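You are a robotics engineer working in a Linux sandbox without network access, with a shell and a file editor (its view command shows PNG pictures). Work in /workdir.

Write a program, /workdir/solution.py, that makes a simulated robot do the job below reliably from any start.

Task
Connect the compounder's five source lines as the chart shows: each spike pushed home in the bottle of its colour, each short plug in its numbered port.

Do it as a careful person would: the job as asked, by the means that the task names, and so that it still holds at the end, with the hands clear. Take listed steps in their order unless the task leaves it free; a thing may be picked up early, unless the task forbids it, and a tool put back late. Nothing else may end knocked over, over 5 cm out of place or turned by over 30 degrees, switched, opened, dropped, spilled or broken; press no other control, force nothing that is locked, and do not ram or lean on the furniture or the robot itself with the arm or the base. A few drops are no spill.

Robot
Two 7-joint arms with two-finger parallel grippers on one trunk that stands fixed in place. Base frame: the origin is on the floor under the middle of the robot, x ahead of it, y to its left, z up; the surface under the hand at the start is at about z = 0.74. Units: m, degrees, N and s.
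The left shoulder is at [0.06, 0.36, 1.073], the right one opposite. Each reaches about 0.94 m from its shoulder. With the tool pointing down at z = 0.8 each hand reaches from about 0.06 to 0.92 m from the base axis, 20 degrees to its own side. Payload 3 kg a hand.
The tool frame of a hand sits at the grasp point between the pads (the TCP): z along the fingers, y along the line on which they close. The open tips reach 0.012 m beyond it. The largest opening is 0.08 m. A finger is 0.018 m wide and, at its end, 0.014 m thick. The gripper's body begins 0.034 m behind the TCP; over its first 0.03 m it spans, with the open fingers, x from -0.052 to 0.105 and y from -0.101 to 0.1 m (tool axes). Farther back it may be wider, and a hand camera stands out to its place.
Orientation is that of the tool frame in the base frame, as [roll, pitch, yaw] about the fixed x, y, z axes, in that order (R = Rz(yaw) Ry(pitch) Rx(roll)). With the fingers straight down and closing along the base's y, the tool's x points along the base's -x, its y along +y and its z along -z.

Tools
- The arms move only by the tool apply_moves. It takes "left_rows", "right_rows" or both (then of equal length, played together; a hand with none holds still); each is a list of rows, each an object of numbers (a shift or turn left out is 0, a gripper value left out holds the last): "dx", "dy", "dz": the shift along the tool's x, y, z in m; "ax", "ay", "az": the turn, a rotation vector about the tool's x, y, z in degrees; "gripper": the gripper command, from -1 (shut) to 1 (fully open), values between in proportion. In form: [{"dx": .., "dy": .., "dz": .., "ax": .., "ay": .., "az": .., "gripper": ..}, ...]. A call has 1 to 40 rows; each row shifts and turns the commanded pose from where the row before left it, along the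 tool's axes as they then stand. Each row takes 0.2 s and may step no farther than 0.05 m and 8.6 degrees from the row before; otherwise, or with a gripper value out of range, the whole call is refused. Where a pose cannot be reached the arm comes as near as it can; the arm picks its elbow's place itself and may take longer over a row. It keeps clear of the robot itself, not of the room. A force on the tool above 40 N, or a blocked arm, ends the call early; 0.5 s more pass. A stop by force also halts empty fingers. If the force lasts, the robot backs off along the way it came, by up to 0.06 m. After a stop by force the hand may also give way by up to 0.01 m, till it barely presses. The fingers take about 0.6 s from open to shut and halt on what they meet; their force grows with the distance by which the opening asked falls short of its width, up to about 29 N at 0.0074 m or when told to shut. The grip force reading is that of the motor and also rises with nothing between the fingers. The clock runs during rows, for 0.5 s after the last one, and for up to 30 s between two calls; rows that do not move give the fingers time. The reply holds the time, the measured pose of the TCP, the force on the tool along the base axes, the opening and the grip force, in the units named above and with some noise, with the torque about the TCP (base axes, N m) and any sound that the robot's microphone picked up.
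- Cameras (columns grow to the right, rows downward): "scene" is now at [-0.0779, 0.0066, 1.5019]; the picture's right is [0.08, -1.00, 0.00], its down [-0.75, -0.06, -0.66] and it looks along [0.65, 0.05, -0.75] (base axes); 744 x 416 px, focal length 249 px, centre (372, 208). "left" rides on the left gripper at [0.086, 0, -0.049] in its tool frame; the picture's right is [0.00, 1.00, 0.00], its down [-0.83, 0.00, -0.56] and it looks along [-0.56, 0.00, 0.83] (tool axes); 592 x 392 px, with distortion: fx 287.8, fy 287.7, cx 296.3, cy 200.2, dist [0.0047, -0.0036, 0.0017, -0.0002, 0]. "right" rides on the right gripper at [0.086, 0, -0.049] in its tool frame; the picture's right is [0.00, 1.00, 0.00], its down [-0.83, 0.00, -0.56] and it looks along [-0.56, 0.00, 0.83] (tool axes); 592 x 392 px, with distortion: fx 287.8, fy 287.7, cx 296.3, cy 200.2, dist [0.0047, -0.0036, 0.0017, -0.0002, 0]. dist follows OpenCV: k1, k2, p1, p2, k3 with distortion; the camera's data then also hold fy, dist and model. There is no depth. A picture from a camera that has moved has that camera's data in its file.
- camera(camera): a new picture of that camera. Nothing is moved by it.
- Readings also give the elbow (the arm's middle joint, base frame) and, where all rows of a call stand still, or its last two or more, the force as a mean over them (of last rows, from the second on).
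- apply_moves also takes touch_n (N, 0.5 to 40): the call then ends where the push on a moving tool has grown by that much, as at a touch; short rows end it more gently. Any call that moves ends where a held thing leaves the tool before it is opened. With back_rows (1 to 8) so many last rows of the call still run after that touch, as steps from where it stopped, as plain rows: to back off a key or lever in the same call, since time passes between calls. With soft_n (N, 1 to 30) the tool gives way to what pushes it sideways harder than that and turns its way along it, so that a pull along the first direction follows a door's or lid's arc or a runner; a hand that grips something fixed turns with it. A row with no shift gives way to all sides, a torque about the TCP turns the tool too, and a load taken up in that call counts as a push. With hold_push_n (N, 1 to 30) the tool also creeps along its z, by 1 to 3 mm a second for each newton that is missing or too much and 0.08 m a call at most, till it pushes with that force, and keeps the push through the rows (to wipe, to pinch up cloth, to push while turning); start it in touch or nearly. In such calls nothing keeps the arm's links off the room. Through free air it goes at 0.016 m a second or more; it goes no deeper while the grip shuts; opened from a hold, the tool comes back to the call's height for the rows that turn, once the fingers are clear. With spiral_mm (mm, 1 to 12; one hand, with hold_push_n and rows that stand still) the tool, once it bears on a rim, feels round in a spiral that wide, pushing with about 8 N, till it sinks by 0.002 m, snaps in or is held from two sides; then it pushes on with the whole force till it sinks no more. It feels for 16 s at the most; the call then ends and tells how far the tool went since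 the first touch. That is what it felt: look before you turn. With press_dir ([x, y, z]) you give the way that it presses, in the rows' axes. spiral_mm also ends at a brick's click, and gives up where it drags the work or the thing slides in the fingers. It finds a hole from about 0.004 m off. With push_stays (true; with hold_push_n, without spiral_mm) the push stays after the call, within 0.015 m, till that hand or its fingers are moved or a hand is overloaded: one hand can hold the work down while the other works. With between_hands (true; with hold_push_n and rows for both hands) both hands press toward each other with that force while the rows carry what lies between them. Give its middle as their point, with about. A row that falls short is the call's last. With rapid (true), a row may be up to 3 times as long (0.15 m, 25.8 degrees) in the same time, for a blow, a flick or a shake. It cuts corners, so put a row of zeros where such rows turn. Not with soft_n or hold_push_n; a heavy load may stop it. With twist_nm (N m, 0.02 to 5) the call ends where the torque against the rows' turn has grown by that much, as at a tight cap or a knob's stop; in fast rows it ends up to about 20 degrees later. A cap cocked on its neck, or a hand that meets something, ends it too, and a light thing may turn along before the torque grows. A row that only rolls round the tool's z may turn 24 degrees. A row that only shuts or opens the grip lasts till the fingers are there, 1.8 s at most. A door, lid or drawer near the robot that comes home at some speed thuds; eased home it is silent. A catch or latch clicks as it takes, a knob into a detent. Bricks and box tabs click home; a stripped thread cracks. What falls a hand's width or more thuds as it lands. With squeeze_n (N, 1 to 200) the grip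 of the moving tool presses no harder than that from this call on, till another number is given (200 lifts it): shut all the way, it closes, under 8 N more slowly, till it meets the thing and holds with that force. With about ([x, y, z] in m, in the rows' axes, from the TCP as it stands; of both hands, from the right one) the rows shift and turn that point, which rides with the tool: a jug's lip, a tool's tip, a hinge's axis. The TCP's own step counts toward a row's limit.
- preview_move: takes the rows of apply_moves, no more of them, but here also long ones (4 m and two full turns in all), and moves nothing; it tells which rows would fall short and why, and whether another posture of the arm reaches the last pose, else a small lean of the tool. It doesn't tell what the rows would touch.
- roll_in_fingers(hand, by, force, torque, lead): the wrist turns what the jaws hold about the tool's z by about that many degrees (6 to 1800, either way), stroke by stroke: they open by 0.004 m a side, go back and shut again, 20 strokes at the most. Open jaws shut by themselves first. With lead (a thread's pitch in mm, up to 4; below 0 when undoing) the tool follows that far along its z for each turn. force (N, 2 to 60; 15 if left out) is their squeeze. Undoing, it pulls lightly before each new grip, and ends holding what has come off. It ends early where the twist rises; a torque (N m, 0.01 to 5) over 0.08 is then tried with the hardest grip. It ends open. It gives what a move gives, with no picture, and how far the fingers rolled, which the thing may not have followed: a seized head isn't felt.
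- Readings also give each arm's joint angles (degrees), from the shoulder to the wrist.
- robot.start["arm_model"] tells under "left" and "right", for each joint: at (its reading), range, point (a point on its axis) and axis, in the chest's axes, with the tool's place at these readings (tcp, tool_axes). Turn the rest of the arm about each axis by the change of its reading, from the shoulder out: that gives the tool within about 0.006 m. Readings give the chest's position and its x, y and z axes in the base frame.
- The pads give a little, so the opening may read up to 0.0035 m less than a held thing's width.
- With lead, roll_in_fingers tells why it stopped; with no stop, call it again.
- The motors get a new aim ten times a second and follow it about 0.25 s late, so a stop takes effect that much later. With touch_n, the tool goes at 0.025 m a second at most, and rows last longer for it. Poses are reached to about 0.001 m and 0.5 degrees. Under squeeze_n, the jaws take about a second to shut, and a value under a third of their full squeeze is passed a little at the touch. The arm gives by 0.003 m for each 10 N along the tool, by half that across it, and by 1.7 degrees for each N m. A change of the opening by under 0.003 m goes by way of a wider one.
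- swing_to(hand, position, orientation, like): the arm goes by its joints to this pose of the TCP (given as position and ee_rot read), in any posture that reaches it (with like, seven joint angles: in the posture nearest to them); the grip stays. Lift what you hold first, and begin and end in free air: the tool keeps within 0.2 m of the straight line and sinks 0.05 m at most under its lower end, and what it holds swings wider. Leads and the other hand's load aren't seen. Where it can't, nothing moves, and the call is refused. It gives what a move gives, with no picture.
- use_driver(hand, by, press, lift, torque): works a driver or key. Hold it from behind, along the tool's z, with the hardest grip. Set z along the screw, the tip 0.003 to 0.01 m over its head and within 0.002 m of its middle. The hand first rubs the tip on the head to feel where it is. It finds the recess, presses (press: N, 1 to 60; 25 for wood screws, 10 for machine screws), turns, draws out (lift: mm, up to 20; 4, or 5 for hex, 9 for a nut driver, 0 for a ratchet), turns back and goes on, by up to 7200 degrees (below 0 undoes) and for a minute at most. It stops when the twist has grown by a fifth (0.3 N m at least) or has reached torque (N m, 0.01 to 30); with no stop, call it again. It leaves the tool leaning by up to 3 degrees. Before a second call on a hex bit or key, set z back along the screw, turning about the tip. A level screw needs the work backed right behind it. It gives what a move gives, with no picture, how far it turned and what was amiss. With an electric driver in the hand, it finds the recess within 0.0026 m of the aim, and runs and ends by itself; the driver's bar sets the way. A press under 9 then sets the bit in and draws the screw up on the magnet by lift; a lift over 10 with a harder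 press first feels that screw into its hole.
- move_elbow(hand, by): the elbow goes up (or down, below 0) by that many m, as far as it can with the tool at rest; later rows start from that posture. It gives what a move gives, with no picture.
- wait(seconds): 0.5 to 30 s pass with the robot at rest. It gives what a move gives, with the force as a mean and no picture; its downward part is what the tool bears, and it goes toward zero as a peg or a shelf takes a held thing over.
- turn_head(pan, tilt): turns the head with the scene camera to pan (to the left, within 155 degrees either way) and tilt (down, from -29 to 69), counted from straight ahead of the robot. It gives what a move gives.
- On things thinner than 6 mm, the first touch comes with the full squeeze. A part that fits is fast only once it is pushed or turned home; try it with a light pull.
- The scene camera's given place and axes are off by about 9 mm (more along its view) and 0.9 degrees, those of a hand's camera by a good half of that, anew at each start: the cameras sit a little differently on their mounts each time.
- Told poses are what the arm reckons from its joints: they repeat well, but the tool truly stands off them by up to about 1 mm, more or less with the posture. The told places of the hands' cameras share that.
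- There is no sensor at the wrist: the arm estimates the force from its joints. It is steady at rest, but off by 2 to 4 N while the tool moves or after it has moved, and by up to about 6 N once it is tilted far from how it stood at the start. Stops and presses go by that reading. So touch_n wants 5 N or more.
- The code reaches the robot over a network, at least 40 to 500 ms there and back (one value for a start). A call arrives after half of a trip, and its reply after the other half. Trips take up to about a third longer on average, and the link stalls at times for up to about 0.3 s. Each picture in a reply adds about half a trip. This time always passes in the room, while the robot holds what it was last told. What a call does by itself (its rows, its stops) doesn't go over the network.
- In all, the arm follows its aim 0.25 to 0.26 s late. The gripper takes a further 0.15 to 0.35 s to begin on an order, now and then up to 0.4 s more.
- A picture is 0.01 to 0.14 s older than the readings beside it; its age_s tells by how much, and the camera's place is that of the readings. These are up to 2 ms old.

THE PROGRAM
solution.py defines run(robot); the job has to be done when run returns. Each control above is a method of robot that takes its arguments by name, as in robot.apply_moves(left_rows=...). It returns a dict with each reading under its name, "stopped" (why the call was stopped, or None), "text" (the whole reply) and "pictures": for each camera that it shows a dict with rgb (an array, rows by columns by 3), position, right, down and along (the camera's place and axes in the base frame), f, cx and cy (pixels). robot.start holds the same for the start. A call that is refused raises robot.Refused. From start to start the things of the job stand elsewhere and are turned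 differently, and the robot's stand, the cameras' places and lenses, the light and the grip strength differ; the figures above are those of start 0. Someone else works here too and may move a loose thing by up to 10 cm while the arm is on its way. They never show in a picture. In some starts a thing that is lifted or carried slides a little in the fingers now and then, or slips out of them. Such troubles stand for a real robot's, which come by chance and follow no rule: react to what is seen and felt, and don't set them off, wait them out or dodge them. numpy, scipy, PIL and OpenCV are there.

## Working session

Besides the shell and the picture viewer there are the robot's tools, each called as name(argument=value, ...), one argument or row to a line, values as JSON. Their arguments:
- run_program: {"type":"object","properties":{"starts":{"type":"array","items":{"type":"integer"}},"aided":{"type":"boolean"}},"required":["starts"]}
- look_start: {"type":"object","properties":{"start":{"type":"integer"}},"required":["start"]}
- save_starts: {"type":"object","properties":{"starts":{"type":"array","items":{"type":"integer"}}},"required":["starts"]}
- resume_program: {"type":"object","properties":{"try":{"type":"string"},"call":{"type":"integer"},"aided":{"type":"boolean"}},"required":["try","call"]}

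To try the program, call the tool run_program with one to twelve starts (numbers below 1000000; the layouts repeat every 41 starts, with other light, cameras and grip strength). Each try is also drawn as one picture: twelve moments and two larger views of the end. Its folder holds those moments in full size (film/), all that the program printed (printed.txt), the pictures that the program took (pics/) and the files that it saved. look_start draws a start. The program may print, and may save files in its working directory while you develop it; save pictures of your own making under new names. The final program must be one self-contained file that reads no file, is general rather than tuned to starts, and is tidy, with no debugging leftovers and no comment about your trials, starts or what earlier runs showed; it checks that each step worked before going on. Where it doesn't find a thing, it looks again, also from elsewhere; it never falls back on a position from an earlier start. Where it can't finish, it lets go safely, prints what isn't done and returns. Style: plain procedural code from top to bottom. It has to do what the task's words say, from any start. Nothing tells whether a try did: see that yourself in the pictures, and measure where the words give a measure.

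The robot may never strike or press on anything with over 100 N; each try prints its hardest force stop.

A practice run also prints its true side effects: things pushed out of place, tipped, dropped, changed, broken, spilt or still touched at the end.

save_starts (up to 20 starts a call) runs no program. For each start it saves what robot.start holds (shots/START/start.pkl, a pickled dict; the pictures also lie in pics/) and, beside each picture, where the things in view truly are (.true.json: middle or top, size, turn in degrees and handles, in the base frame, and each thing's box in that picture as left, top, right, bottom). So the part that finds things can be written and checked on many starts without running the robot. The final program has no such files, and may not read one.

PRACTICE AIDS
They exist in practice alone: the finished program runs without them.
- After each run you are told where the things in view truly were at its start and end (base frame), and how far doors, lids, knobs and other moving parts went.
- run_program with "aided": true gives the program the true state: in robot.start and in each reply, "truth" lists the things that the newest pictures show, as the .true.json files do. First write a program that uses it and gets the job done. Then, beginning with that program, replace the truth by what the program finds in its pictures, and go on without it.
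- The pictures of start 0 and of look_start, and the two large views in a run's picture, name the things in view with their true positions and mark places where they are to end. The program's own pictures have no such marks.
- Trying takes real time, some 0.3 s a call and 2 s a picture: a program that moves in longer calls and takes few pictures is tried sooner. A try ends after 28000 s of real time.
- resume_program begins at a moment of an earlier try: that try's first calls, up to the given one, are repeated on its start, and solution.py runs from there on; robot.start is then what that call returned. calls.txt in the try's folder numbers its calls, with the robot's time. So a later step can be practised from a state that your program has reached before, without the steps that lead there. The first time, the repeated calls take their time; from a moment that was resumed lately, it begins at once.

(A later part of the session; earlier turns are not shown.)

View /workdir/v/b.png

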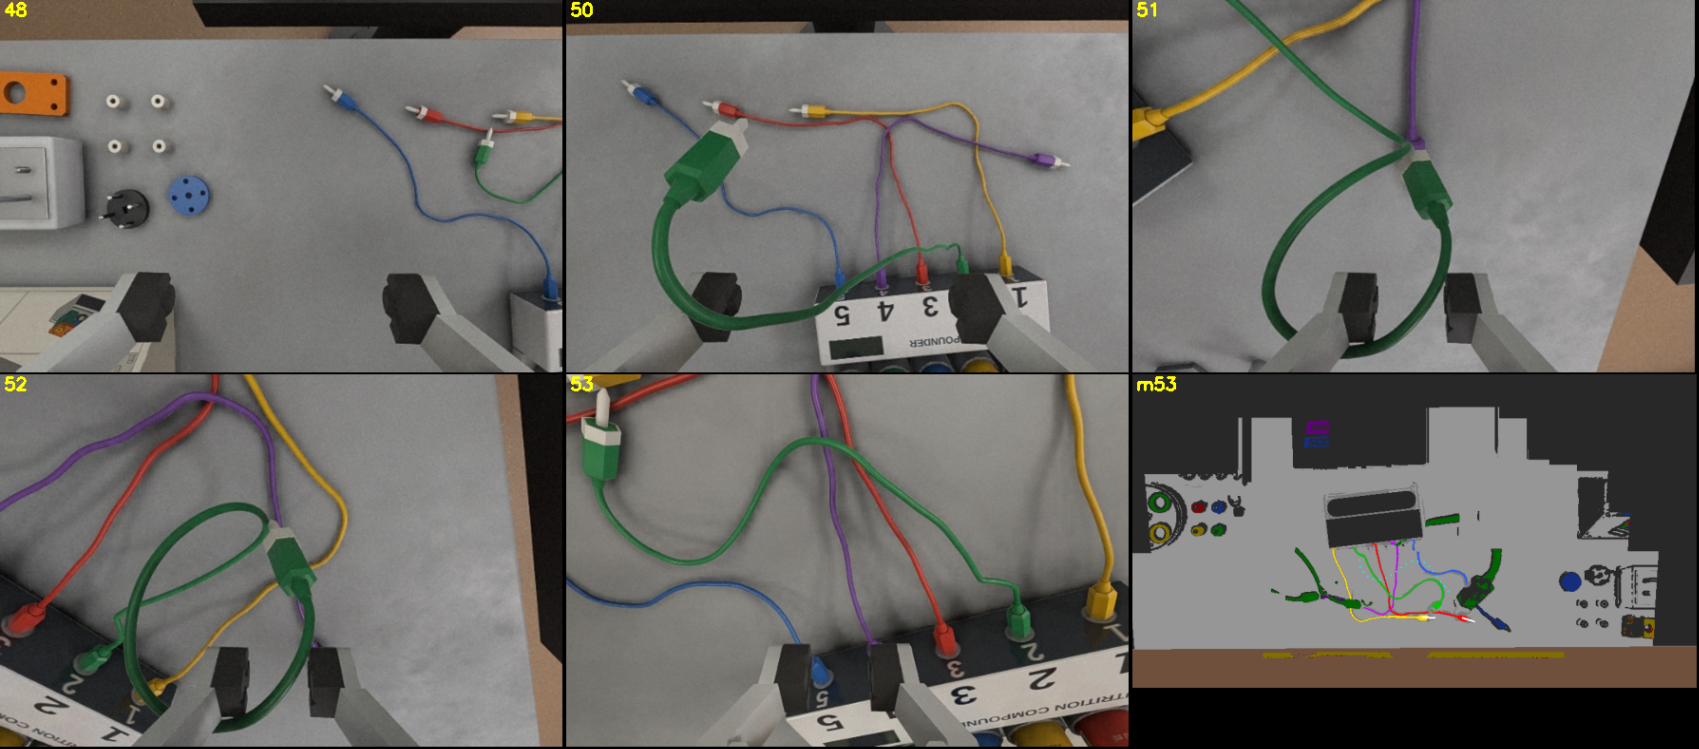

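View /workdir/v/a.png

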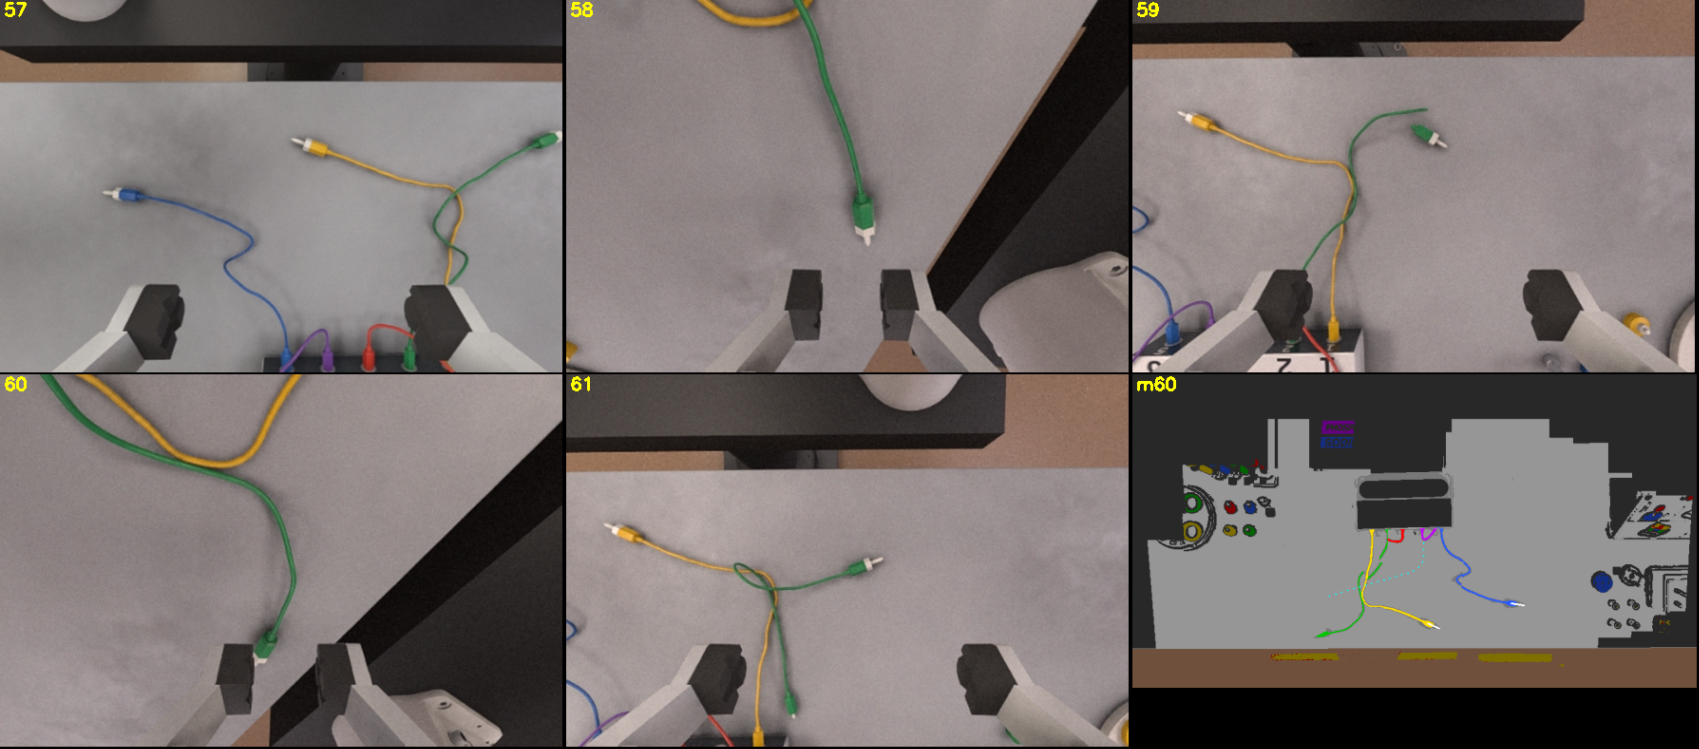

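```bash
cd /workdir; wc -l src/*.py; cat src/a_base.py src/b_arm.py
```

```text
  153 src/a_base.py
  234 src/b_arm.py
  337 src/c_unit.py
  229 src/d_map.py
  344 src/e_plan.py
  361 src/f_work.py
  149 src/z_main.py
 1807 total
"""Connect the compounder's five source lines as its chart shows.

The program finds the compounder, reads the chart and the bottle caps, and
calibrates both hand cameras on the ports. It seats all plugs first, laying
each spike end out on the free table, and then seats the spikes.
"""
import warnings
from contextlib import suppress

import cv2
import numpy as np
from scipy import ndimage
from scipy.optimize import least_squares
from scipy.sparse.csgraph import dijkstra, minimum_spanning_tree
from scipy.spatial import cKDTree
from scipy.spatial.distance import cdist
from scipy.spatial.transform import Rotation

HANDS = ("left", "right")
OTHER = {"left": "right", "right": "left"}
SIDE = {"left": 1, "right": -1}
UP = np.array([0.0, 0.0, 1.0])
TABLE = 0.74
FINGERTIP = 0.012           # how far the tips reach beyond the TCP
BACK = 0.78                 # from this x on stand the leaning charts
BOX_DROP = 0.042            # how far the box on a hand's body is from the TCP, away from the camera

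# Heights of the TCP.
GRASP_Z = TABLE + FINGERTIP + 0.002
LOOK_Z = TABLE + 0.125      # for the last look before a grasp
HOVER_Z = TABLE + 0.22      # clears the bottles
TRAVEL_Z = TABLE + 0.32     # clears everything on the table
CARRY_Z = TABLE + 0.48      # a line that is held by its plug hangs free
PORT_VIEW = 0.06            # how far above a port's height the hand stops to look at it

# Joint angles, about, of an arm in front of the compounder with its fingers level and down.
LEVEL_POSTURE = np.array([60.0, 60.0, -40.0, 95.0, -125.0, 43.0, 0.0])
DOWN_POSTURE = np.array([20.0, 0.0, 10.0, 120.0, 0.0, 50.0, 30.0])

# The compounder, measured from the middle of its front face.
PITCH = 0.057
PORT_Z = TABLE + 0.031
HOUSING_Z = TABLE + 0.062
CAP_Z = TABLE + 0.126
BOTTLE_DEPTH = 0.124
HOUSING_DEPTH = 0.09
UNIT_DEPTH = 0.16
UNIT_HALF_WIDTH = 0.15
SLOTS = np.arange(2, -3, -1) * PITCH        # ports and bottles, from left to right
PRINT_CELL = 0.00075        # of the view of the housing's top

# The lines. A connector's place is the middle of its coloured body.
LINE = 0.5
BODY = 0.027
CHAMFER = 0.0015            # of the body's edges
BROW = {"plug": 0.0055, "spike": 0.005}     # how far the edge of the body's front face is from its axis
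CAP_TO_BODY = 0.0227        # from a cap's lower rim up to the coloured body of a spike that is home
FLANK = 0.0225              # how long the shaded side of a spike's body looks
AXIS_Z = {"plug": TABLE + 0.0065, "spike": TABLE + 0.0075}
WIDTH = {"plug": 0.015, "spike": 0.017}
TIP = {"plug": 0.0215, "spike": 0.0395}     # how far the pin's tip is ahead of the place
HOME = {"plug": 0.0124, "spike": 0.019}     # how far the place is from the face or the cap when home
GRIP_BACK = {"plug": 0.003, "spike": 0.0}   # how far behind the place the fingers hold it
HELD_WIDTH = {"plug": (0.0095, 0.0165), "spike": (0.0115, 0.0185), "cable": (0.001, 0.009), "line": (0.001, 0.05)}
AIM_SCATTER = {"plug": 0.0017, "spike": 0.0032}     # of where a close picture shows the holes to be
PUSH = {"plug": 18.0, "spike": 22.0}
HUES = {"red": 30.0, "yellow": 75.0, "green": 162.0, "blue": 247.0, "purple": 310.0}

# The map of the table: rows run along x, columns along y.
CELL = 0.002
MAP_ORIGIN = np.array([0.1, -0.9])
MAP_SHAPE = (500, 900)

state = {}


class Setback(Exception):
    """A step did not work out; the caller tidies up and tries again."""


# ---------------------------------------------------------------- geometry

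def toward(yaw):
    """Level unit vector(s) for heading(s) in degrees."""
    angle = np.radians(yaw)
    return np.stack([np.cos(angle), np.sin(angle), np.zeros_like(angle)], -1)


def bearing(vector):
    return np.degrees(np.arctan2(vector[..., 1], vector[..., 0]))


def at_height(point, z):
    return np.asarray(point) * [1.0, 1.0, 0.0] + np.asarray(z)[..., None] * UP


def level_distance(first, second):
    return np.linalg.norm((first - second)[..., :2], axis=-1)


def angle_between(first, second):
    return np.abs((first - second + 180.0) % 360.0 - 180.0)


def tool(yaw, tilt=0.0):
    """Tool axes with the fingers down, leaning by tilt toward yaw, and the camera trailing."""
    angles = np.stack(np.broadcast_arrays(yaw, 180.0 - np.asarray(tilt)), -1)
    return Rotation.from_euler("ZY", angles, degrees=True).as_matrix()


def level_tool(yaw):
    """Tool axes with the fingers level toward yaw and the camera on top."""
    return tool(yaw + 180.0, -90.0)


def in_base(frame, ahead, left, z):
    """Point(s) so far ahead and to the left of a frame on the table, which is (x, y, yaw)."""
    x, y, yaw = frame
    cos, sin = np.cos(np.radians(yaw)), np.sin(np.radians(yaw))
    return np.stack(np.broadcast_arrays(x + ahead * cos - left * sin, y + ahead * sin + left * cos, z), -1)


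def in_frame(frame, points):
    """How far points lie ahead and to the left of a frame on the table."""
    x, y, yaw = frame
    cos, sin = np.cos(np.radians(yaw)), np.sin(np.radians(yaw))
    dx, dy = points[..., 0] - x, points[..., 1] - y
    return dx * cos + dy * sin, dy * cos - dx * sin


def frames(points, yaws):
    """A column of frames, to be used with a row of offsets or points."""
    return points[:, :1], points[:, 1:2], yaws[:, None]


def on_unit(depth, side, z):
    """Point(s) so far behind the compounder's face and to the left of its middle."""
    return in_base(state["unit"], depth, side, z)


def gap_to_unit(points):
    depth, side = in_frame(state["unit"], points)
    return np.hypot(np.maximum(np.abs(depth - UNIT_DEPTH / 2) - UNIT_DEPTH / 2, 0.0),
                    np.maximum(np.abs(side) - UNIT_HALF_WIDTH, 0.0))


def port_of(colour, before=0.0):
    return on_unit(-before, SLOTS[state["chart"].index(colour)], PORT_Z)


def cap_of(colour):
    return on_unit(BOTTLE_DEPTH, SLOTS[state["bottles"].index(colour)], CAP_Z)


# ---------------------------------------------------------------- arm model

def forward(hand, angles):
    """TCP, tool axes, joint points and joint axes for each row of joint angles."""
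    model = state["model"][hand]
    turn = np.tile(state["chest_axes"], (len(angles), 1, 1))
    shift = np.tile(state["chest"], (len(angles), 1))
    points, axes = [], []
    for i in range(7):
        axis, point = np.array(model["axis"][i]), np.array(model["point"][i])
        points.append(turn @ point + shift)
        axes.append(turn @ axis)
        joint = Rotation.from_rotvec(np.outer(angles[:, i] - model["at"][i], axis), degrees=True).as_matrix()
        shift = shift + np.einsum("nij,nj->ni", turn, point - joint @ point)
        turn = turn @ joint
    return (turn @ np.array(model["tcp"]) + shift, turn @ np.array(model["tool_axes"]).T,
            np.stack(points, 1), np.stack(axes, 1))


def inverse(hand, position, orientation, seeds):
    """Joint angles near each seed, and their room to the joint limits (below 0: no solution)."""
    low, high = np.array(state["model"][hand]["range"]).T
    angles = np.clip(np.atleast_2d(seeds).astype(float), low, high)
    for _ in range(25):
        tcp, axes, points, joint_axes = forward(hand, angles)
        twist = Rotation.from_matrix(orientation @ axes.transpose(0, 2, 1)).as_rotvec()
        error = np.hstack([position - tcp, 0.3 * twist])
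        jacobian = np.concatenate([np.cross(joint_axes, tcp[:, None] - points), 0.3 * joint_axes], 2)
        damped = jacobian.transpose(0, 2, 1) @ jacobian + 1e-4 * np.eye(6)
        change = (jacobian @ np.linalg.solve(damped, error[..., None]))[..., 0]
        change *= np.minimum(1.0, 0.4 / (np.abs(change).max(1, keepdims=True) + 1e-9))
        angles = np.clip(angles + np.degrees(change), low, high)
    solved = (np.linalg.norm(error, axis=1) < 5e-4) & (points[:, 3, 2] > TABLE + 0.28)
    return angles, np.where(solved, np.minimum(angles - low, high - angles).min(1), -1.0)


def shoulder(hand):
    return state["chest"] + [0.06, 0.36 * SIDE[hand], 0.0]


def shoulder_bearing(hand, position):
    return bearing(position - shoulder(hand))


def wrist_turn(hand, position, yaw):
    """Reading of the last joint, about, for a hand that points down with this heading."""
    turn = SIDE[hand] * (yaw - shoulder_bearing(hand, position))
    return (turn + 225.0) % 360.0 - 225.0


def downward_posture(hand, positions, yaws, tilt=0.0):
    """Elbow-up joint angles for downward poses, and their room to the joint limits."""
    positions = np.atleast_2d(positions)
    yaws = np.broadcast_to(yaws, len(positions))
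    seeds = np.tile([0.0, 20.0, 0.0, 100.0, 0.0, 55.0, 0.0], (len(positions), 1))
    seeds[:, 0] = -SIDE[hand] * shoulder_bearing(hand, positions)
    seeds[:, 6] = wrist_turn(hand, positions, yaws)
    return inverse(hand, positions, tool(yaws, tilt), seeds)


def within_reach(hand, positions, yaws, spare=0.0, spare_turn=0.0):
    """Whether a hand that points down reaches poses with ease, clear of the other arm, and with so much to spare."""
    stretch = np.hypot(level_distance(positions, shoulder(hand)) - 0.088, positions[..., 2] + 0.207 - shoulder(hand)[2])
    return ((np.abs(stretch - 0.494) < 0.222 - spare)
            & (level_distance(positions, shoulder(OTHER[hand])) > 0.26 + spare)
            & (np.abs(wrist_turn(hand, positions, yaws) + 45.0) < 154.0 - spare_turn))


# ---------------------------------------------------------------- moving

def listen(reply):
    state["sounds"] += [line for line in reply.get("text", "").splitlines() if line.startswith("heard")]


def keep(reply):
    """Note a reply's readings and sounds."""
    state["reading"] = reply
    listen(reply)
    return reply


def heard(word, since):
    return any(word in line for line in state["sounds"][since:])


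def pose(hand):
    reading = state["reading"]
    return (np.array(reading[hand + "_position"]),
            Rotation.from_euler("xyz", reading[hand + "_ee_rot"], degrees=True).as_matrix())


def heading(hand):
    """The way in which a connector points that a downward hand holds."""
    return bearing(pose(hand)[1][:, 1]) - 90.0


def opening(hand):
    return state["reading"][hand + "_opening"]


def joints(hand):
    return np.array(state["reading"][hand + "_joint angles"])


def send(hand, rows, **options):
    return keep(state["robot"].apply_moves(**{hand + "_rows": rows}, **options))


def gripper_value(width):
    return float(np.clip(width / 0.04 - 1.0, -1.0, 1.0))


def grip(hand, width):
    """Open or close the fingers. True if nothing stopped the hand."""
    return not send(hand, [{"gripper": gripper_value(width)}])["stopped"]


def follow(hand, positions, orientations, width=None, **options):
    """Go through these poses, a row each. True if nothing stopped the hand."""
    position, orientation = pose(hand)
    rows = []
    for next_position, next_orientation in zip(positions, orientations):
        shift = orientation.T @ (next_position - position)
        turn = Rotation.from_matrix(orientation.T @ next_orientation).as_rotvec(degrees=True)
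        rows.append(dict(zip(("dx", "dy", "dz", "ax", "ay", "az"), map(float, (*shift, *turn)))))
        position, orientation = next_position, next_orientation
    if width is not None:
        rows[0]["gripper"] = gripper_value(width)
    return not any(send(hand, rows[i:i + 40], **options)["stopped"] for i in range(0, len(rows), 40))


def slide(hand, goal, orientation=None, step=0.02, width=None, **options):
    """Go straight to a pose by the shortest turn. True if nothing stopped the hand."""
    position, now = pose(hand)
    turn = np.zeros(3) if orientation is None else Rotation.from_matrix(now.T @ orientation).as_rotvec()
    count = int(max(np.linalg.norm(goal - position) / step, np.degrees(np.linalg.norm(turn)) / 7.0)) + 1
    shares = np.arange(1, count + 1)[:, None] / count
    return follow(hand, position + shares * (goal - position),
                  now @ Rotation.from_rotvec(shares * turn).as_matrix(), width, **options)


def check_arrival(hand, unstopped, goal, tolerance=0.012):
    if not unstopped:
        raise Setback(f"the {hand} hand was stopped on its way")
    if np.linalg.norm(pose(hand)[0] - goal) > tolerance:
        raise Setback(f"the {hand} hand fell short of its goal")


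def move(hand, goal, orientation=None, step=0.02, width=None):
    check_arrival(hand, slide(hand, goal, orientation, step, width), goal)


def travel(hand, points, yaws, tilt=0.0, step=0.045, ramp=1, width=None):
    """Take a downward hand through points with these headings, turning the way that the wrist has room for.

    The speed builds up and dies down over ramp rows, which keeps a hanging line from swinging.
    """
    position, now = pose(hand)
    yaw_now = heading(hand)
    tilt_now = np.degrees(np.arctan2(now[:, 2] @ toward(yaw_now), -now[2, 2]))
    roll = Rotation.from_matrix(tool(yaw_now, tilt_now).T @ now).as_rotvec()
    path = np.vstack([position, points])
    expected = (SIDE[hand] * np.diff(np.r_[joints(hand)[6], wrist_turn(hand, path[1:], yaws)])
                + np.diff(shoulder_bearing(hand, path)))
    swings = expected + (np.diff(np.r_[yaw_now, yaws]) - expected + 180.0) % 360.0 - 180.0
    lean = np.hypot(tilt - tilt_now, np.degrees(np.linalg.norm(roll))) / len(swings)
    rows = np.maximum(np.linalg.norm(np.diff(path, axis=0), axis=1) / step, np.hypot(swings, lean) / 7.0) + 1e-6
    count = int(rows.sum()) + 1
    shares = np.cumsum(np.convolve(np.ones(count), np.ones(ramp))) / (count * ramp)
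    marks = np.r_[0.0, np.cumsum(rows)] / rows.sum()
    x, y, z, swing, share = (np.interp(shares, marks, values) for values in
                             (*path.T, np.r_[0.0, np.cumsum(swings)], np.linspace(0.0, 1.0, len(path))))
    orientations = (tool(yaw_now + swing, tilt_now + share * (tilt - tilt_now))
                    @ Rotation.from_rotvec(np.outer(1.0 - share, roll)).as_matrix())
    check_arrival(hand, follow(hand, np.stack([x, y, z], 1), orientations, width), path[-1])


def fly(hand, goal, yaw, **options):
    travel(hand, goal[None], np.array([yaw]), **options)


def rise(hand, z, step=0.04):
    """Go straight up to a height, as far as the arm reaches."""
    position = pose(hand)[0]
    if position[2] < z - 0.005:
        slide(hand, at_height(position, z), step=step)


def change_posture(hand, goal, orientation, angles, stages=1):
    """Swing the arm to a pose in the given posture; more stages keep the TCP nearer the straight line."""
    start, start_angles = pose(hand)[0], joints(hand)
    for share in np.arange(1, stages + 1) / stages:
        position = start + share * (goal - start)
        like = start_angles + share * (angles - start_angles)
        axes = orientation if share == 1 else forward(hand, like[None])[1][0]
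        like = inverse(hand, position, axes, like)[0][0]
        with warnings.catch_warnings():
            warnings.simplefilter("ignore")         # a level hand is a gimbal lock of these angles
            euler = Rotation.from_matrix(axes).as_euler("xyz", degrees=True)
        reply = keep(state["robot"].swing_to(hand=hand, position=position.tolist(),
                                             orientation=euler.tolist(), like=like.tolist()))
        check_arrival(hand, not reply["stopped"], position)


def elbow_drift(hand):
    """How far the upper arm has rolled; it wanders as the rows go by."""
    return abs(joints(hand)[2])


def lift_elbow(hand, stages=2):
    """Bring the elbow back above a hand that points down, if it has wandered and the robot's body leaves room."""
    if elbow_drift(hand) > 30.0:
        position, yaw = pose(hand)[0], heading(hand)
        with suppress(state["robot"].Refused):
            change_posture(hand, position, tool(yaw), downward_posture(hand, position, yaw)[0][0], stages)


def park(hand):
    """Put a hand out of the way at its own side."""
    place = np.array([0.44, 0.74 * SIDE[hand], TRAVEL_Z + 0.04])
    if np.linalg.norm(pose(hand)[0] - place) > 0.02:
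        rise(hand, TRAVEL_Z)
        fly(hand, place, 30.0 * SIDE[hand])
    lift_elbow(hand, stages=1)


def use(hand):
    """Go on with this hand: park the other, and take the compounder to be where this one measured it."""
    park(OTHER[hand])
    if elbow_drift(hand) > 60.0:
        park(hand)
    state["hand"] = hand
    state["unit"] = state["units"].get(hand, state["unit"])
```

```bash
cd /workdir; cat src/f_work.py
```

```text
# ---------------------------------------------------------------- picking up and putting down

def pick_up(colour, part, plan):
    """Close a hand on a connector or the cable. Gives the hand, or None if a close look shows no way to."""
    grasp = plan()
    for _ in range(4):
        if grasp is None:
            return None
        hand, point, yaw, width = grasp
        use(hand)
        if level_distance(pose(hand)[0], point) > 0.03 or angle_between(heading(hand), yaw) > 20.0:
            rise(hand, HOVER_Z)
            fly(hand, np.array([min(point[0], BACK - 0.11), point[1], HOVER_Z]), yaw, width=width)
            lift_elbow(hand)
            if point[0] > BACK - 0.11:
                move(hand, at_height(point, HOVER_Z), step=0.03)
        move(hand, at_height(point, LOOK_Z), tool(yaw), step=0.03)
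        absorb(hand, take(hand))
        read_map()
        grasp = plan()
        if (grasp and grasp[0] == hand and level_distance(grasp[1], point) < 0.015
                and angle_between(grasp[2], yaw) < 20.0):
            state["failed"].append((part, *grasp[1:3]))
            close_on(colour, part, *grasp)
            state["failed"].pop()
            return hand
    return None


def close_on(colour, part, hand, point, yaw, width):
    """Go down to the table with the fingers round a part and close them."""
    move(hand, at_height(point, GRASP_Z + 0.05), tool(yaw), step=0.03, width=width)
    move(hand, at_height(point, GRASP_Z + 0.022), tool(yaw), step=0.015)
    touched = not slide(hand, at_height(point, GRASP_Z), tool(yaw), step=0.004, touch_n=8.0)
    if part not in WIDTH and not touched:
        touched = not slide(hand, at_height(point, GRASP_Z - 0.005), step=0.001, touch_n=6.0)
    if pose(hand)[0][2] > GRASP_Z + 0.0012:
        raise Setback(f"a finger came down on something beside the {colour} {part}")
    for _ in range(3):
        if touched:
            slide(hand, pose(hand)[0] + 0.001 * UP)     # pads that touch the table stick on it
        touched = not grip(hand, 0.0)
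        if not touched:
            break
    if not HELD_WIDTH[part][0] < opening(hand) < HELD_WIDTH[part][1]:
        raise Setback(f"the fingers did not close on the {colour} {part}")
    state["held"] = part
    state["laid"][colour] = max(state["laid"].values()) + 1


def holding(hand):
    return state["held"] is not None and opening(hand) > (0.009 if state["held"] in WIDTH else 0.0008)


def check_hold(hand, colour):
    if not holding(hand):
        raise Setback(f"the {colour} {state['held']} slipped out of the fingers")


def let_go(hand, width=0.03):
    grip(hand, width)
    state["held"] = None


def hoist(hand, overhead, yaw):
    """Lift a line till it hangs free, and carry it to a point overhead."""
    position, yaw_now = pose(hand)[0], heading(hand)
    inward = toward(shoulder_bearing(hand, position) + 180.0)
    tops = at_height(position + np.arange(0.0, 0.4, 0.02)[:, None] * inward, overhead[2])
    top = tops[within_reach(hand, tops, yaw_now).argmax()]
    travel(hand, np.array([position + 0.08 * UP, top]), np.full(2, yaw_now), step=0.03, ramp=3)
    carry(hand, overhead, yaw)


def carry(hand, overhead, yaw):
    """Take a hanging line round the compounder's front to a point overhead."""
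    top, yaw_now = pose(hand)[0], heading(hand)
    front = on_unit(-0.12, np.array([-1.0, 1.0]) * UNIT_HALF_WIDTH, 0.0)[:, 0].min()
    if top[0] > front and on_map(state["room"], np.linspace(top, overhead, 20)).min() < 0.1:
        exits = top + np.array([[front - top[0], aside, 0.0] for aside in (0.0, 0.04, -0.04, 0.08, -0.08, 0.12, -0.12)])
        room = on_map(state["room"], np.linspace(top, exits, 12)[1:]).clip(max=0.07).sum(0)
        fly(hand, exits[(room * within_reach(hand, exits, yaw_now)).argmax()], yaw_now, step=0.03, ramp=6)
    fly(hand, overhead, yaw, step=0.03, ramp=6)


def lay_down(hand, colour, overhead, finish, yaw):
    """Lower a line from a point overhead while drawing it along the table, and let go of it."""
    check_hold(hand, colour)
    route = np.array([overhead - 0.075 * UP, finish + 0.024 * UP, finish])
    travel(hand, route, np.full(3, yaw), step=0.02, ramp=3)
    let_go(hand)


def pull_from_under(hand, outlet):
    """Slowly pull a taut cable up where it comes out from under the compounder, which takes the weight off it."""
    foot, yaw = at_height(outlet, TABLE), heading(hand)
    span, outward = level_distance(pose(hand)[0], foot), toward(bearing(pose(hand)[0] - foot))
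    arc = np.array([foot + 0.68 * span * outward + max(0.68 * span, 0.11) * UP,
                    foot + 0.2 * span * outward + max(0.93 * span, 0.13) * UP])
    travel(hand, arc, np.full(2, yaw), step=0.008)
    top = at_height(foot + 0.07 * toward(bearing(foot - on_unit(UNIT_DEPTH, 0.0, 0.0))), CARRY_Z)
    check_arrival(hand, any(slide(hand, top, step=0.003) for _ in range(3)), top)


def free_line(colour):
    """Draw a line gently out of a tight spot; to lift it there at speed might drag along or upset what it touches."""
    def plan():
        return cable_grasp(colour) or cable_grasp(colour, anyhow=True)
    if colour in state["lines"] and not cable_grasp(colour):
        survey_round(colour)
    hand = pick_up(colour, "line", plan)
    if hand is None:
        raise Setback(f"the {colour} line cannot be taken where it lies")
    source = pose(hand)[0]
    contact, goal = freeing_goal(hand, colour)
    move(hand, source + 0.015 * UP, step=0.01)
    if slide(hand, goal, step=0.005, touch_n=15.0):
        forget(colour)
        let_go(hand, max(0.03, opening(hand) + 0.015))
        look_back(hand, (source + goal) / 2, source)
    elif anchor_of(colour) is None and gap_to_unit(contact) < 0.012:
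        overhead, finish, yaw = cable_route(hand, colour, "plug", source)
        forget(colour)
        pull_from_under(hand, contact)
        carry(hand, overhead, yaw)
        lay_down(hand, colour, overhead, finish, yaw)
        look_back(hand, (overhead + finish) / 2, source)
    else:
        forget(colour)
        let_go(hand, max(0.03, opening(hand) + 0.015))
        raise Setback(f"the {colour} line is held fast")
    state["freed"].append(colour)
    check_seats()


def shift_line(colour, kind):
    """Pinch a line's cable and lay it out afresh, so that this end can be picked up.

    If that has not helped, a loose line is lifted by its spike, so that a fold or a twist falls out of it.
    """
    by_spike = anchor_of(colour) is None and len(state["shifted"][colour, kind]) % 2
    hand = by_spike and pick_up(colour, "spike", lambda: connector_grasp(colour, "spike"))
    hand = hand or pick_up(colour, "cable", lambda: cable_grasp(colour))
    if hand is None:
        raise Setback(f"the {colour} cable cannot be pinched where it lies")
    source = pose(hand)[0]
    overhead, finish, yaw = cable_route(hand, colour, kind, source)
    forget(colour)
    if anchor_of(colour) is None:
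        hoist(hand, overhead, yaw)
    else:
        lifted = source + 0.08 * UP + 0.03 * toward(bearing(anchor_of(colour) - source))
        travel(hand, np.array([lifted, overhead]), np.array([heading(hand), yaw]), step=0.02, ramp=4)
    lay_down(hand, colour, overhead, finish, yaw)
    look_back(hand, (overhead + finish) / 2, source)


def look_back(hand, place, source):
    """Look at where a line has been laid, and at where it came from."""
    survey(hand, at_height(place, TABLE))
    if level_distance(place, source) > 0.12:
        survey(hand, at_height(source, TABLE))


# ---------------------------------------------------------------- seating

def track_unit(hand, shot):
    """Find the compounder in a picture, or else in further ones, and follow it if it has been moved."""
    state["unit"] = state["units"][hand]
    unit = find_housing(shot)
    for distance in (0.33, 0.42):
        if unit is None:
            shot = front_view(hand, distance)
            unit = find_housing(shot)
    if unit is None:
        raise Setback("the compounder was not found again")
    if level_distance(in_base(unit, 0.0, SLOTS, 0.0), on_unit(0.0, SLOTS, 0.0)).max() > 0.003:
        state["units"] = {other: known + unit - state["unit"] for other, known in state["units"].items()}
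        state["unit"] = unit
        plan_seating()
    return shot


def check_seats():
    """Look at the compounder from the front, and take off the list what has come out of it."""
    hand = state["hand"]
    rise(hand, HOVER_Z)
    shot = track_unit(hand, front_view(hand))
    missing = {end for end in state["seated"] if not shows_seated(shot, *end)}
    for turn in (20.0, -20.0):      # a cable may hide a connector from one side
        if missing:
            shot = front_view(hand, turn=turn)
            missing = {end for end in missing if not shows_seated(shot, *end)}
    state["seated"] -= missing


def push_home(hand, colour, kind, home):
    """Feel for the hole with the held connector and push till it snaps."""
    check_hold(hand, colour)
    since = len(state["sounds"])
    send(hand, [{}] * 3, spiral_mm=4.0, hold_push_n=PUSH[kind], press_dir=[-1.0, 0.0, 0.0])
    position, orientation = pose(hand)
    entered = (position - home) @ orientation[:, 0] < 0.7 * (TIP[kind] - HOME[kind])
    for force in (25.0, 30.0, 30.0):
        if entered and not heard("snap", since):
            send(hand, [{}] * 6, hold_push_n=force, press_dir=[-1.0, 0.0, 0.0])
    if not heard("snap", since):
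        if kind == "plug" or not entered:
            raise Setback(f"the {colour} {kind} did not go in")
        spike_tip_depth(take(hand), colour)
        press_afresh(hand, home, orientation)       # a spike that is half in would lift its bottle if drawn back
    state["seated"].add((colour, kind))
    state["setbacks"][colour] = 0
    let_go(hand)


def press_afresh(hand, home, level):
    """Take a new hold on a spike that stands in its bottle, and push it on."""
    grip(hand, 0.03)
    slide(hand, home + 0.007 * UP, level, step=0.01)
    grip(hand, 0.0)
    slide(hand, home - 0.012 * UP, level, step=0.002, touch_n=35.0)
    grip(hand, 0.03)


def draw_cable_aside(hand, colour, side):
    """Pinch the cable that comes out from under a spike's flange toward a level hand, and draw it to one side."""
    position, level = pose(hand)
    cap, ahead, left = cap_of(colour), toward(state["unit"][2]), toward(state["unit"][2] + 90.0)
    slide(hand, cap - 0.05 * ahead, tool(bearing(level[:, 2]) + 180.0, -70.0), width=0.06)
    slide(hand, cap - 0.031 * ahead, step=0.004, touch_n=8.0)
    grip(hand, 0.0)
    if HELD_WIDTH["cable"][0] < opening(hand) < HELD_WIDTH["cable"][1]:
        slide(hand, cap - 0.031 * ahead + 0.045 * side * left + 0.004 * UP, step=0.003, touch_n=10.0)
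    grip(hand, 0.02)
    slide(hand, pose(hand)[0] + 0.025 * UP)
    slide(hand, position, level)


def settle_spike(hand, colour, home, level, since):
    """True once a spike has snapped in and its flange lies on the cap; a cable may have got in between."""
    for side in (1, -1, 1, -1, 0):
        slide(hand, home - 0.045 * level[:, 2], level, step=0.015)
        flush = flange_gap(take(hand), colour) < 0.0012
        if flush and heard("snap", since):
            return True
        if side and not flush:
            draw_cable_aside(hand, colour, side)
        if side:
            press_afresh(hand, home, level)
    return False


def seat_plug(hand, colour):
    """Lay the line out in front of the compounder, and push the plug that a hand has picked up into its port."""
    source = pose(hand)[0]
    forget(colour)
    if anchor_of(colour) is None:
        route, yaws = plug_route(hand, colour)
        hoist(hand, route[0], yaws[0])
        check_hold(hand, colour)
        travel(hand, route[1:], yaws[1:], step=0.02, ramp=3)
    else:
        route = port_of(colour, 0.1)[None]
        rise(hand, LOOK_Z)
        fly(hand, port_of(colour, 0.05) + PORT_VIEW * UP, state["unit"][2], step=0.025)
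    check_hold(hand, colour)
    shot = take(hand)
    if not shows_face(shot):
        track_unit(hand, front_view(hand))
        fly(hand, port_of(colour, 0.05) + PORT_VIEW * UP, state["unit"][2], step=0.025)
        shot = take(hand)
    line_up(shot, "plug")
    depth = depth_in_hand(shot, colour, "plug")
    clear, near, home = port_of(colour, GRIP_BACK["plug"] + np.array([0.042, TIP["plug"] + 0.0045, HOME["plug"]]))
    move(hand, clear + depth * UP, tool(state["unit"][2]))
    slide(hand, near + depth * UP, tool(state["unit"][2]), step=0.004, touch_n=10.0)
    push_home(hand, colour, "plug", home + depth * UP)
    slide(hand, pose(hand)[0] + 0.05 * UP)
    look_back(hand, route[len(route) // 4], source)


def seat_spike(hand, colour):
    """Turn a hand level, so that the spike it has picked up points down, and push that into its bottle."""
    source = pose(hand)[0]
    forget(colour)
    inward = toward(bearing(turning_point(colour) - source))
    route = np.array([source + 0.04 * UP + 0.01 * inward, source + 0.11 * UP + 0.07 * inward, turning_point(colour)])
    travel(hand, route, np.array([heading(hand), heading(hand), state["unit"][2]]), tilt=10.0, step=0.03, ramp=2)
    check_hold(hand, colour)
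    track_unit(hand, take(hand))
    if state["level"][hand, colour] is None:
        raise Setback(f"the {colour} bottle is out of the {hand} hand's reach")
    yaw, angles, _ = state["level"][hand, colour]
    ahead, level = toward(yaw), level_tool(yaw)
    lift_elbow(hand, stages=3)
    change_posture(hand, turning_point(colour), level, angles, stages=3)
    move(hand, cap_of(colour) - 0.12 * ahead + 0.08 * UP, level)
    check_hold(hand, colour)
    shot = take(hand)
    line_up(shot, "spike")
    cap = cap_of(colour) - spike_tip_depth(shot, colour) * ahead
    move(hand, cap + 0.06 * UP, level)
    slide(hand, cap + (TIP["spike"] + 0.003) * UP, level, step=0.004, touch_n=10.0)
    since, home = len(state["sounds"]), cap + HOME["spike"] * UP
    push_home(hand, colour, "spike", home)
    if not settle_spike(hand, colour, home, level, since):
        state["stuck"].add((colour, "spike"))
    leave_bottle(hand, colour)
    if first_ends():
        survey(hand, at_height((source + port_of(colour, 0.2)) / 2, TABLE))


def shed_cables(hand, angle):
    """Roll a level hand to both sides round the box under its body, to tip off a cable that lies on that."""
    position, level = pose(hand)
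    rolls = np.interp(np.arange(1, 41), [0, 10, 30, 40], [0.0, angle, -angle, 0.0])
    orientations = level @ Rotation.from_rotvec(np.outer(rolls, UP), degrees=True).as_matrix()
    follow(hand, position + BOX_DROP * (orientations[:, :, 0] - level[:, 0]), orientations)


def leave_bottle(hand, colour):
    """Draw a level hand back from the bottles without taking a cable along, and turn its fingers down again."""
    position, orientation = pose(hand)
    yaw, depth = state["unit"][2], in_frame(state["unit"], position)[0]
    place = turning_point(colour) + (0.0 if state["held"] else 0.06) * UP
    if depth > 0.0:
        back = position - (depth - 0.073) * toward(bearing(orientation[:, 2]))
        slide(hand, back, step=0.015)
        for angle in (55.0, 70.0, 80.0):
            slide(hand, at_height(back, HOUSING_Z + 0.15))
            shed_cables(hand, angle)
            if slide(hand, place, touch_n=5.0):
                break
    slide(hand, place)
    angles = inverse(hand, place, tool(yaw), DOWN_POSTURE)[0][0]
    change_posture(hand, place, tool(yaw), angles, stages=3 if state["held"] else 1)


def tidy_up():
    """After a setback: bring the working hand back to pointing down, empty and above the table."""
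    hand = state["hand"]
    colour = max(state["laid"], key=state["laid"].get)      # the line that was picked up last
    position, orientation = pose(hand)
    depth, side = in_frame(state["unit"], position)
    if not holding(hand):
        let_go(hand, max(0.022, opening(hand) + 0.008))
    elif depth > -0.05 and abs(side) < UNIT_HALF_WIDTH:
        slide(hand, position + 0.03 * orientation[:, 0], step=0.01)
    if orientation[2, 2] > -0.8:
        leave_bottle(hand, colour)
    if state["held"]:
        rise(hand, GRASP_Z + 0.08)
        spot = resting_place(hand, colour)
        fly(hand, at_height(spot, GRASP_Z + 0.08), heading(hand), step=0.025)
        move(hand, at_height(spot, GRASP_Z + 0.025))
        slide(hand, at_height(spot, GRASP_Z + 0.003), step=0.004, touch_n=8.0)
        let_go(hand)
    rise(hand, HOVER_Z)
```

```bash
cd /workdir; cat src/z_main.py
```

```text
# ---------------------------------------------------------------- the job

def begin(robot):
    start = robot.start
    state.update(robot=robot, reading=start, sounds=[], model=start["arm_model"], lens={},
                 chest=np.array(start["chest position"]), chest_axes=np.array(start["chest axes"]).T,
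                 mount={camera: np.zeros(6) for camera in ("scene",) + HANDS}, units={}, print={}, hand="left",
                 chart=list(HUES), seated=set(), stuck=set(), held=None, failed=[], freed=[],
                 shifted={(colour, kind): [] for colour in HUES for kind in WIDTH},
                 laid=dict.fromkeys(HUES, 0), setbacks=dict.fromkeys(HUES, 0))
    for hand in HANDS:
        position, orientation = pose(hand)
        camera = start["pictures"][hand]
        state["lens"][hand] = (orientation.T @ (camera["position"] - position), orientation.T @ camera["along"])
    new_map()


def get_bearings():
    """Read the chart and the bottles, calibrate both hands and map the table."""
    for hand in HANDS:
        park(hand)
    state["chart"] = find_unit_and_chart()
    for hand in HANDS:
        state["bottles"] = read_bottles(calibrate(hand))
        survey_side(hand)
    find_table_edge()
    read_map()
    plan_seating()


def look_for(colour):
    """Look over the table, and then farther out, till a line shows."""
    survey_table()
    places = [(0.42, 0.0), (0.36, 0.5), (0.6, 0.55), (0.8, 0.3), (0.36, -0.5), (0.6, -0.55), (0.8, -0.3)]
    for x, y in places:
        if colour not in state["lines"]:
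            survey(HANDS[y < 0.0], np.array([x, y, TABLE]))


def open_ends():
    """The connectors that are not seated yet: plugs before spikes."""
    return [(colour, kind) for kind in ("plug", "spike") for colour in state["chart"]
            if (colour, kind) not in state["seated"]]


def first_ends():
    """For each line that is neither connected nor given up, the kind of the end that is to be seated first."""
    return {colour: kind for colour in state["chart"] for kind in ("spike", "plug")
            if (colour, kind) in open_ends() and state["setbacks"][colour] < 9}


def rank(colour):
    """0 for the line of the middle bottle, up to 2 for those of the outermost."""
    return abs(state["bottles"].index(colour) - len(HUES) // 2)


def lowest_rank(colour):
    """The lowest rank of a line and of the loose ones that it has been lying on from the start."""
    untouched = colour in state["lines"] and not state["laid"][colour]
    under = [other for other in state["lines"] if untouched and anchor_of(other) is None and lies_under(other, colour)]
    return min(map(rank, under + [colour]))


def next_end():
    """The end to work on: a plug if any will do, of a line that lies on top and is easy to pick up.

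    Spikes go into the outer bottles first, as a seated spike's cable may fall over the caps farther out.
    So the plugs of those lines come last, which leaves them on top.
    """
    ends = first_ends().items()

    def cost(end):
        colour, kind = end
        order = 15.0 - 1.2 * rank(colour) if kind == "spike" else 1.2 * lowest_rank(colour)
        order += 1.5 * state["setbacks"][colour] - 0.01 * state["laid"][colour]
        if colour not in state["lines"]:
            return order + 2.0 + state["setbacks"][colour]
        covered = any(lies_under(colour, other) > lies_under(other, colour)
                      for other in state["lines"] if (other, kind) in ends)
        awkward = 0.0 if connector_grasp(colour, kind) else 1.0 if cable_grasp(colour) else 5.0
        return order + 4.0 * is_caught(colour) + 3.0 * covered + awkward
    return min(ends, key=cost)


def line_to_shift(colour):
    """This line; but if that leaves the fingers no room, the one that hems it in most."""
    if colour not in state["lines"] or cable_grasp(colour):
        return colour
    own = state["lines"][colour]["points"]
    closeness = {other: np.mean(gap_to(points_of([other]), own) < 0.03) for other in first_ends()
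                 if other != colour and not is_caught(other) and cable_grasp(other)}
    return max(closeness, key=closeness.get) if any(closeness.values()) else colour


def work_on(colour, kind):
    """Seat a connector if it is its turn and it can be picked up as it lies; else see to it that it lies better."""
    if colour not in state["lines"]:
        look_for(colour)
    if is_caught(colour):
        free_line(colour)
    elif lowest_rank(colour) < rank(colour) and cable_grasp(colour):
        shift_line(colour, kind)
    elif hand := pick_up(colour, kind, lambda: connector_grasp(colour, kind)):
        (seat_plug if kind == "plug" else seat_spike)(hand, colour)
    elif cable_grasp(shifted := line_to_shift(colour)):
        shift_line(shifted, first_ends()[shifted])
    else:
        free_line(colour)


def attempt(step, *arguments):
    """Carry out a step. False, with the reason printed, if it didn't work."""
    try:
        step(*arguments)
    except (Setback, state["robot"].Refused) as setback:
        print(f"Setback: {setback}.")
        return False
    return True


def connect_lines():
    for _ in range(60):
        if not first_ends():
            return
        colour, kind = next_end()
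        since = len(state["sounds"])
        worked = attempt(work_on, colour, kind)
        if not worked:
            state["setbacks"][colour] += 1
            if not any(attempt(tidy_up) for _ in range(3)):
                return
        if not worked or heard("pop", since) or not first_ends():
            attempt(check_seats)
            if first_ends():
                attempt(survey_table)


def run(robot):
    begin(robot)
    if any(attempt(get_bearings) for _ in range(3)):
        connect_lines()
    if state["held"]:
        let_go(state["hand"])
    for hand in HANDS:
        attempt(park, hand)
    for colour, kind in open_ends() + sorted(state["stuck"]):
        print(f"Not done: the {colour} {kind} is not seated.")
```

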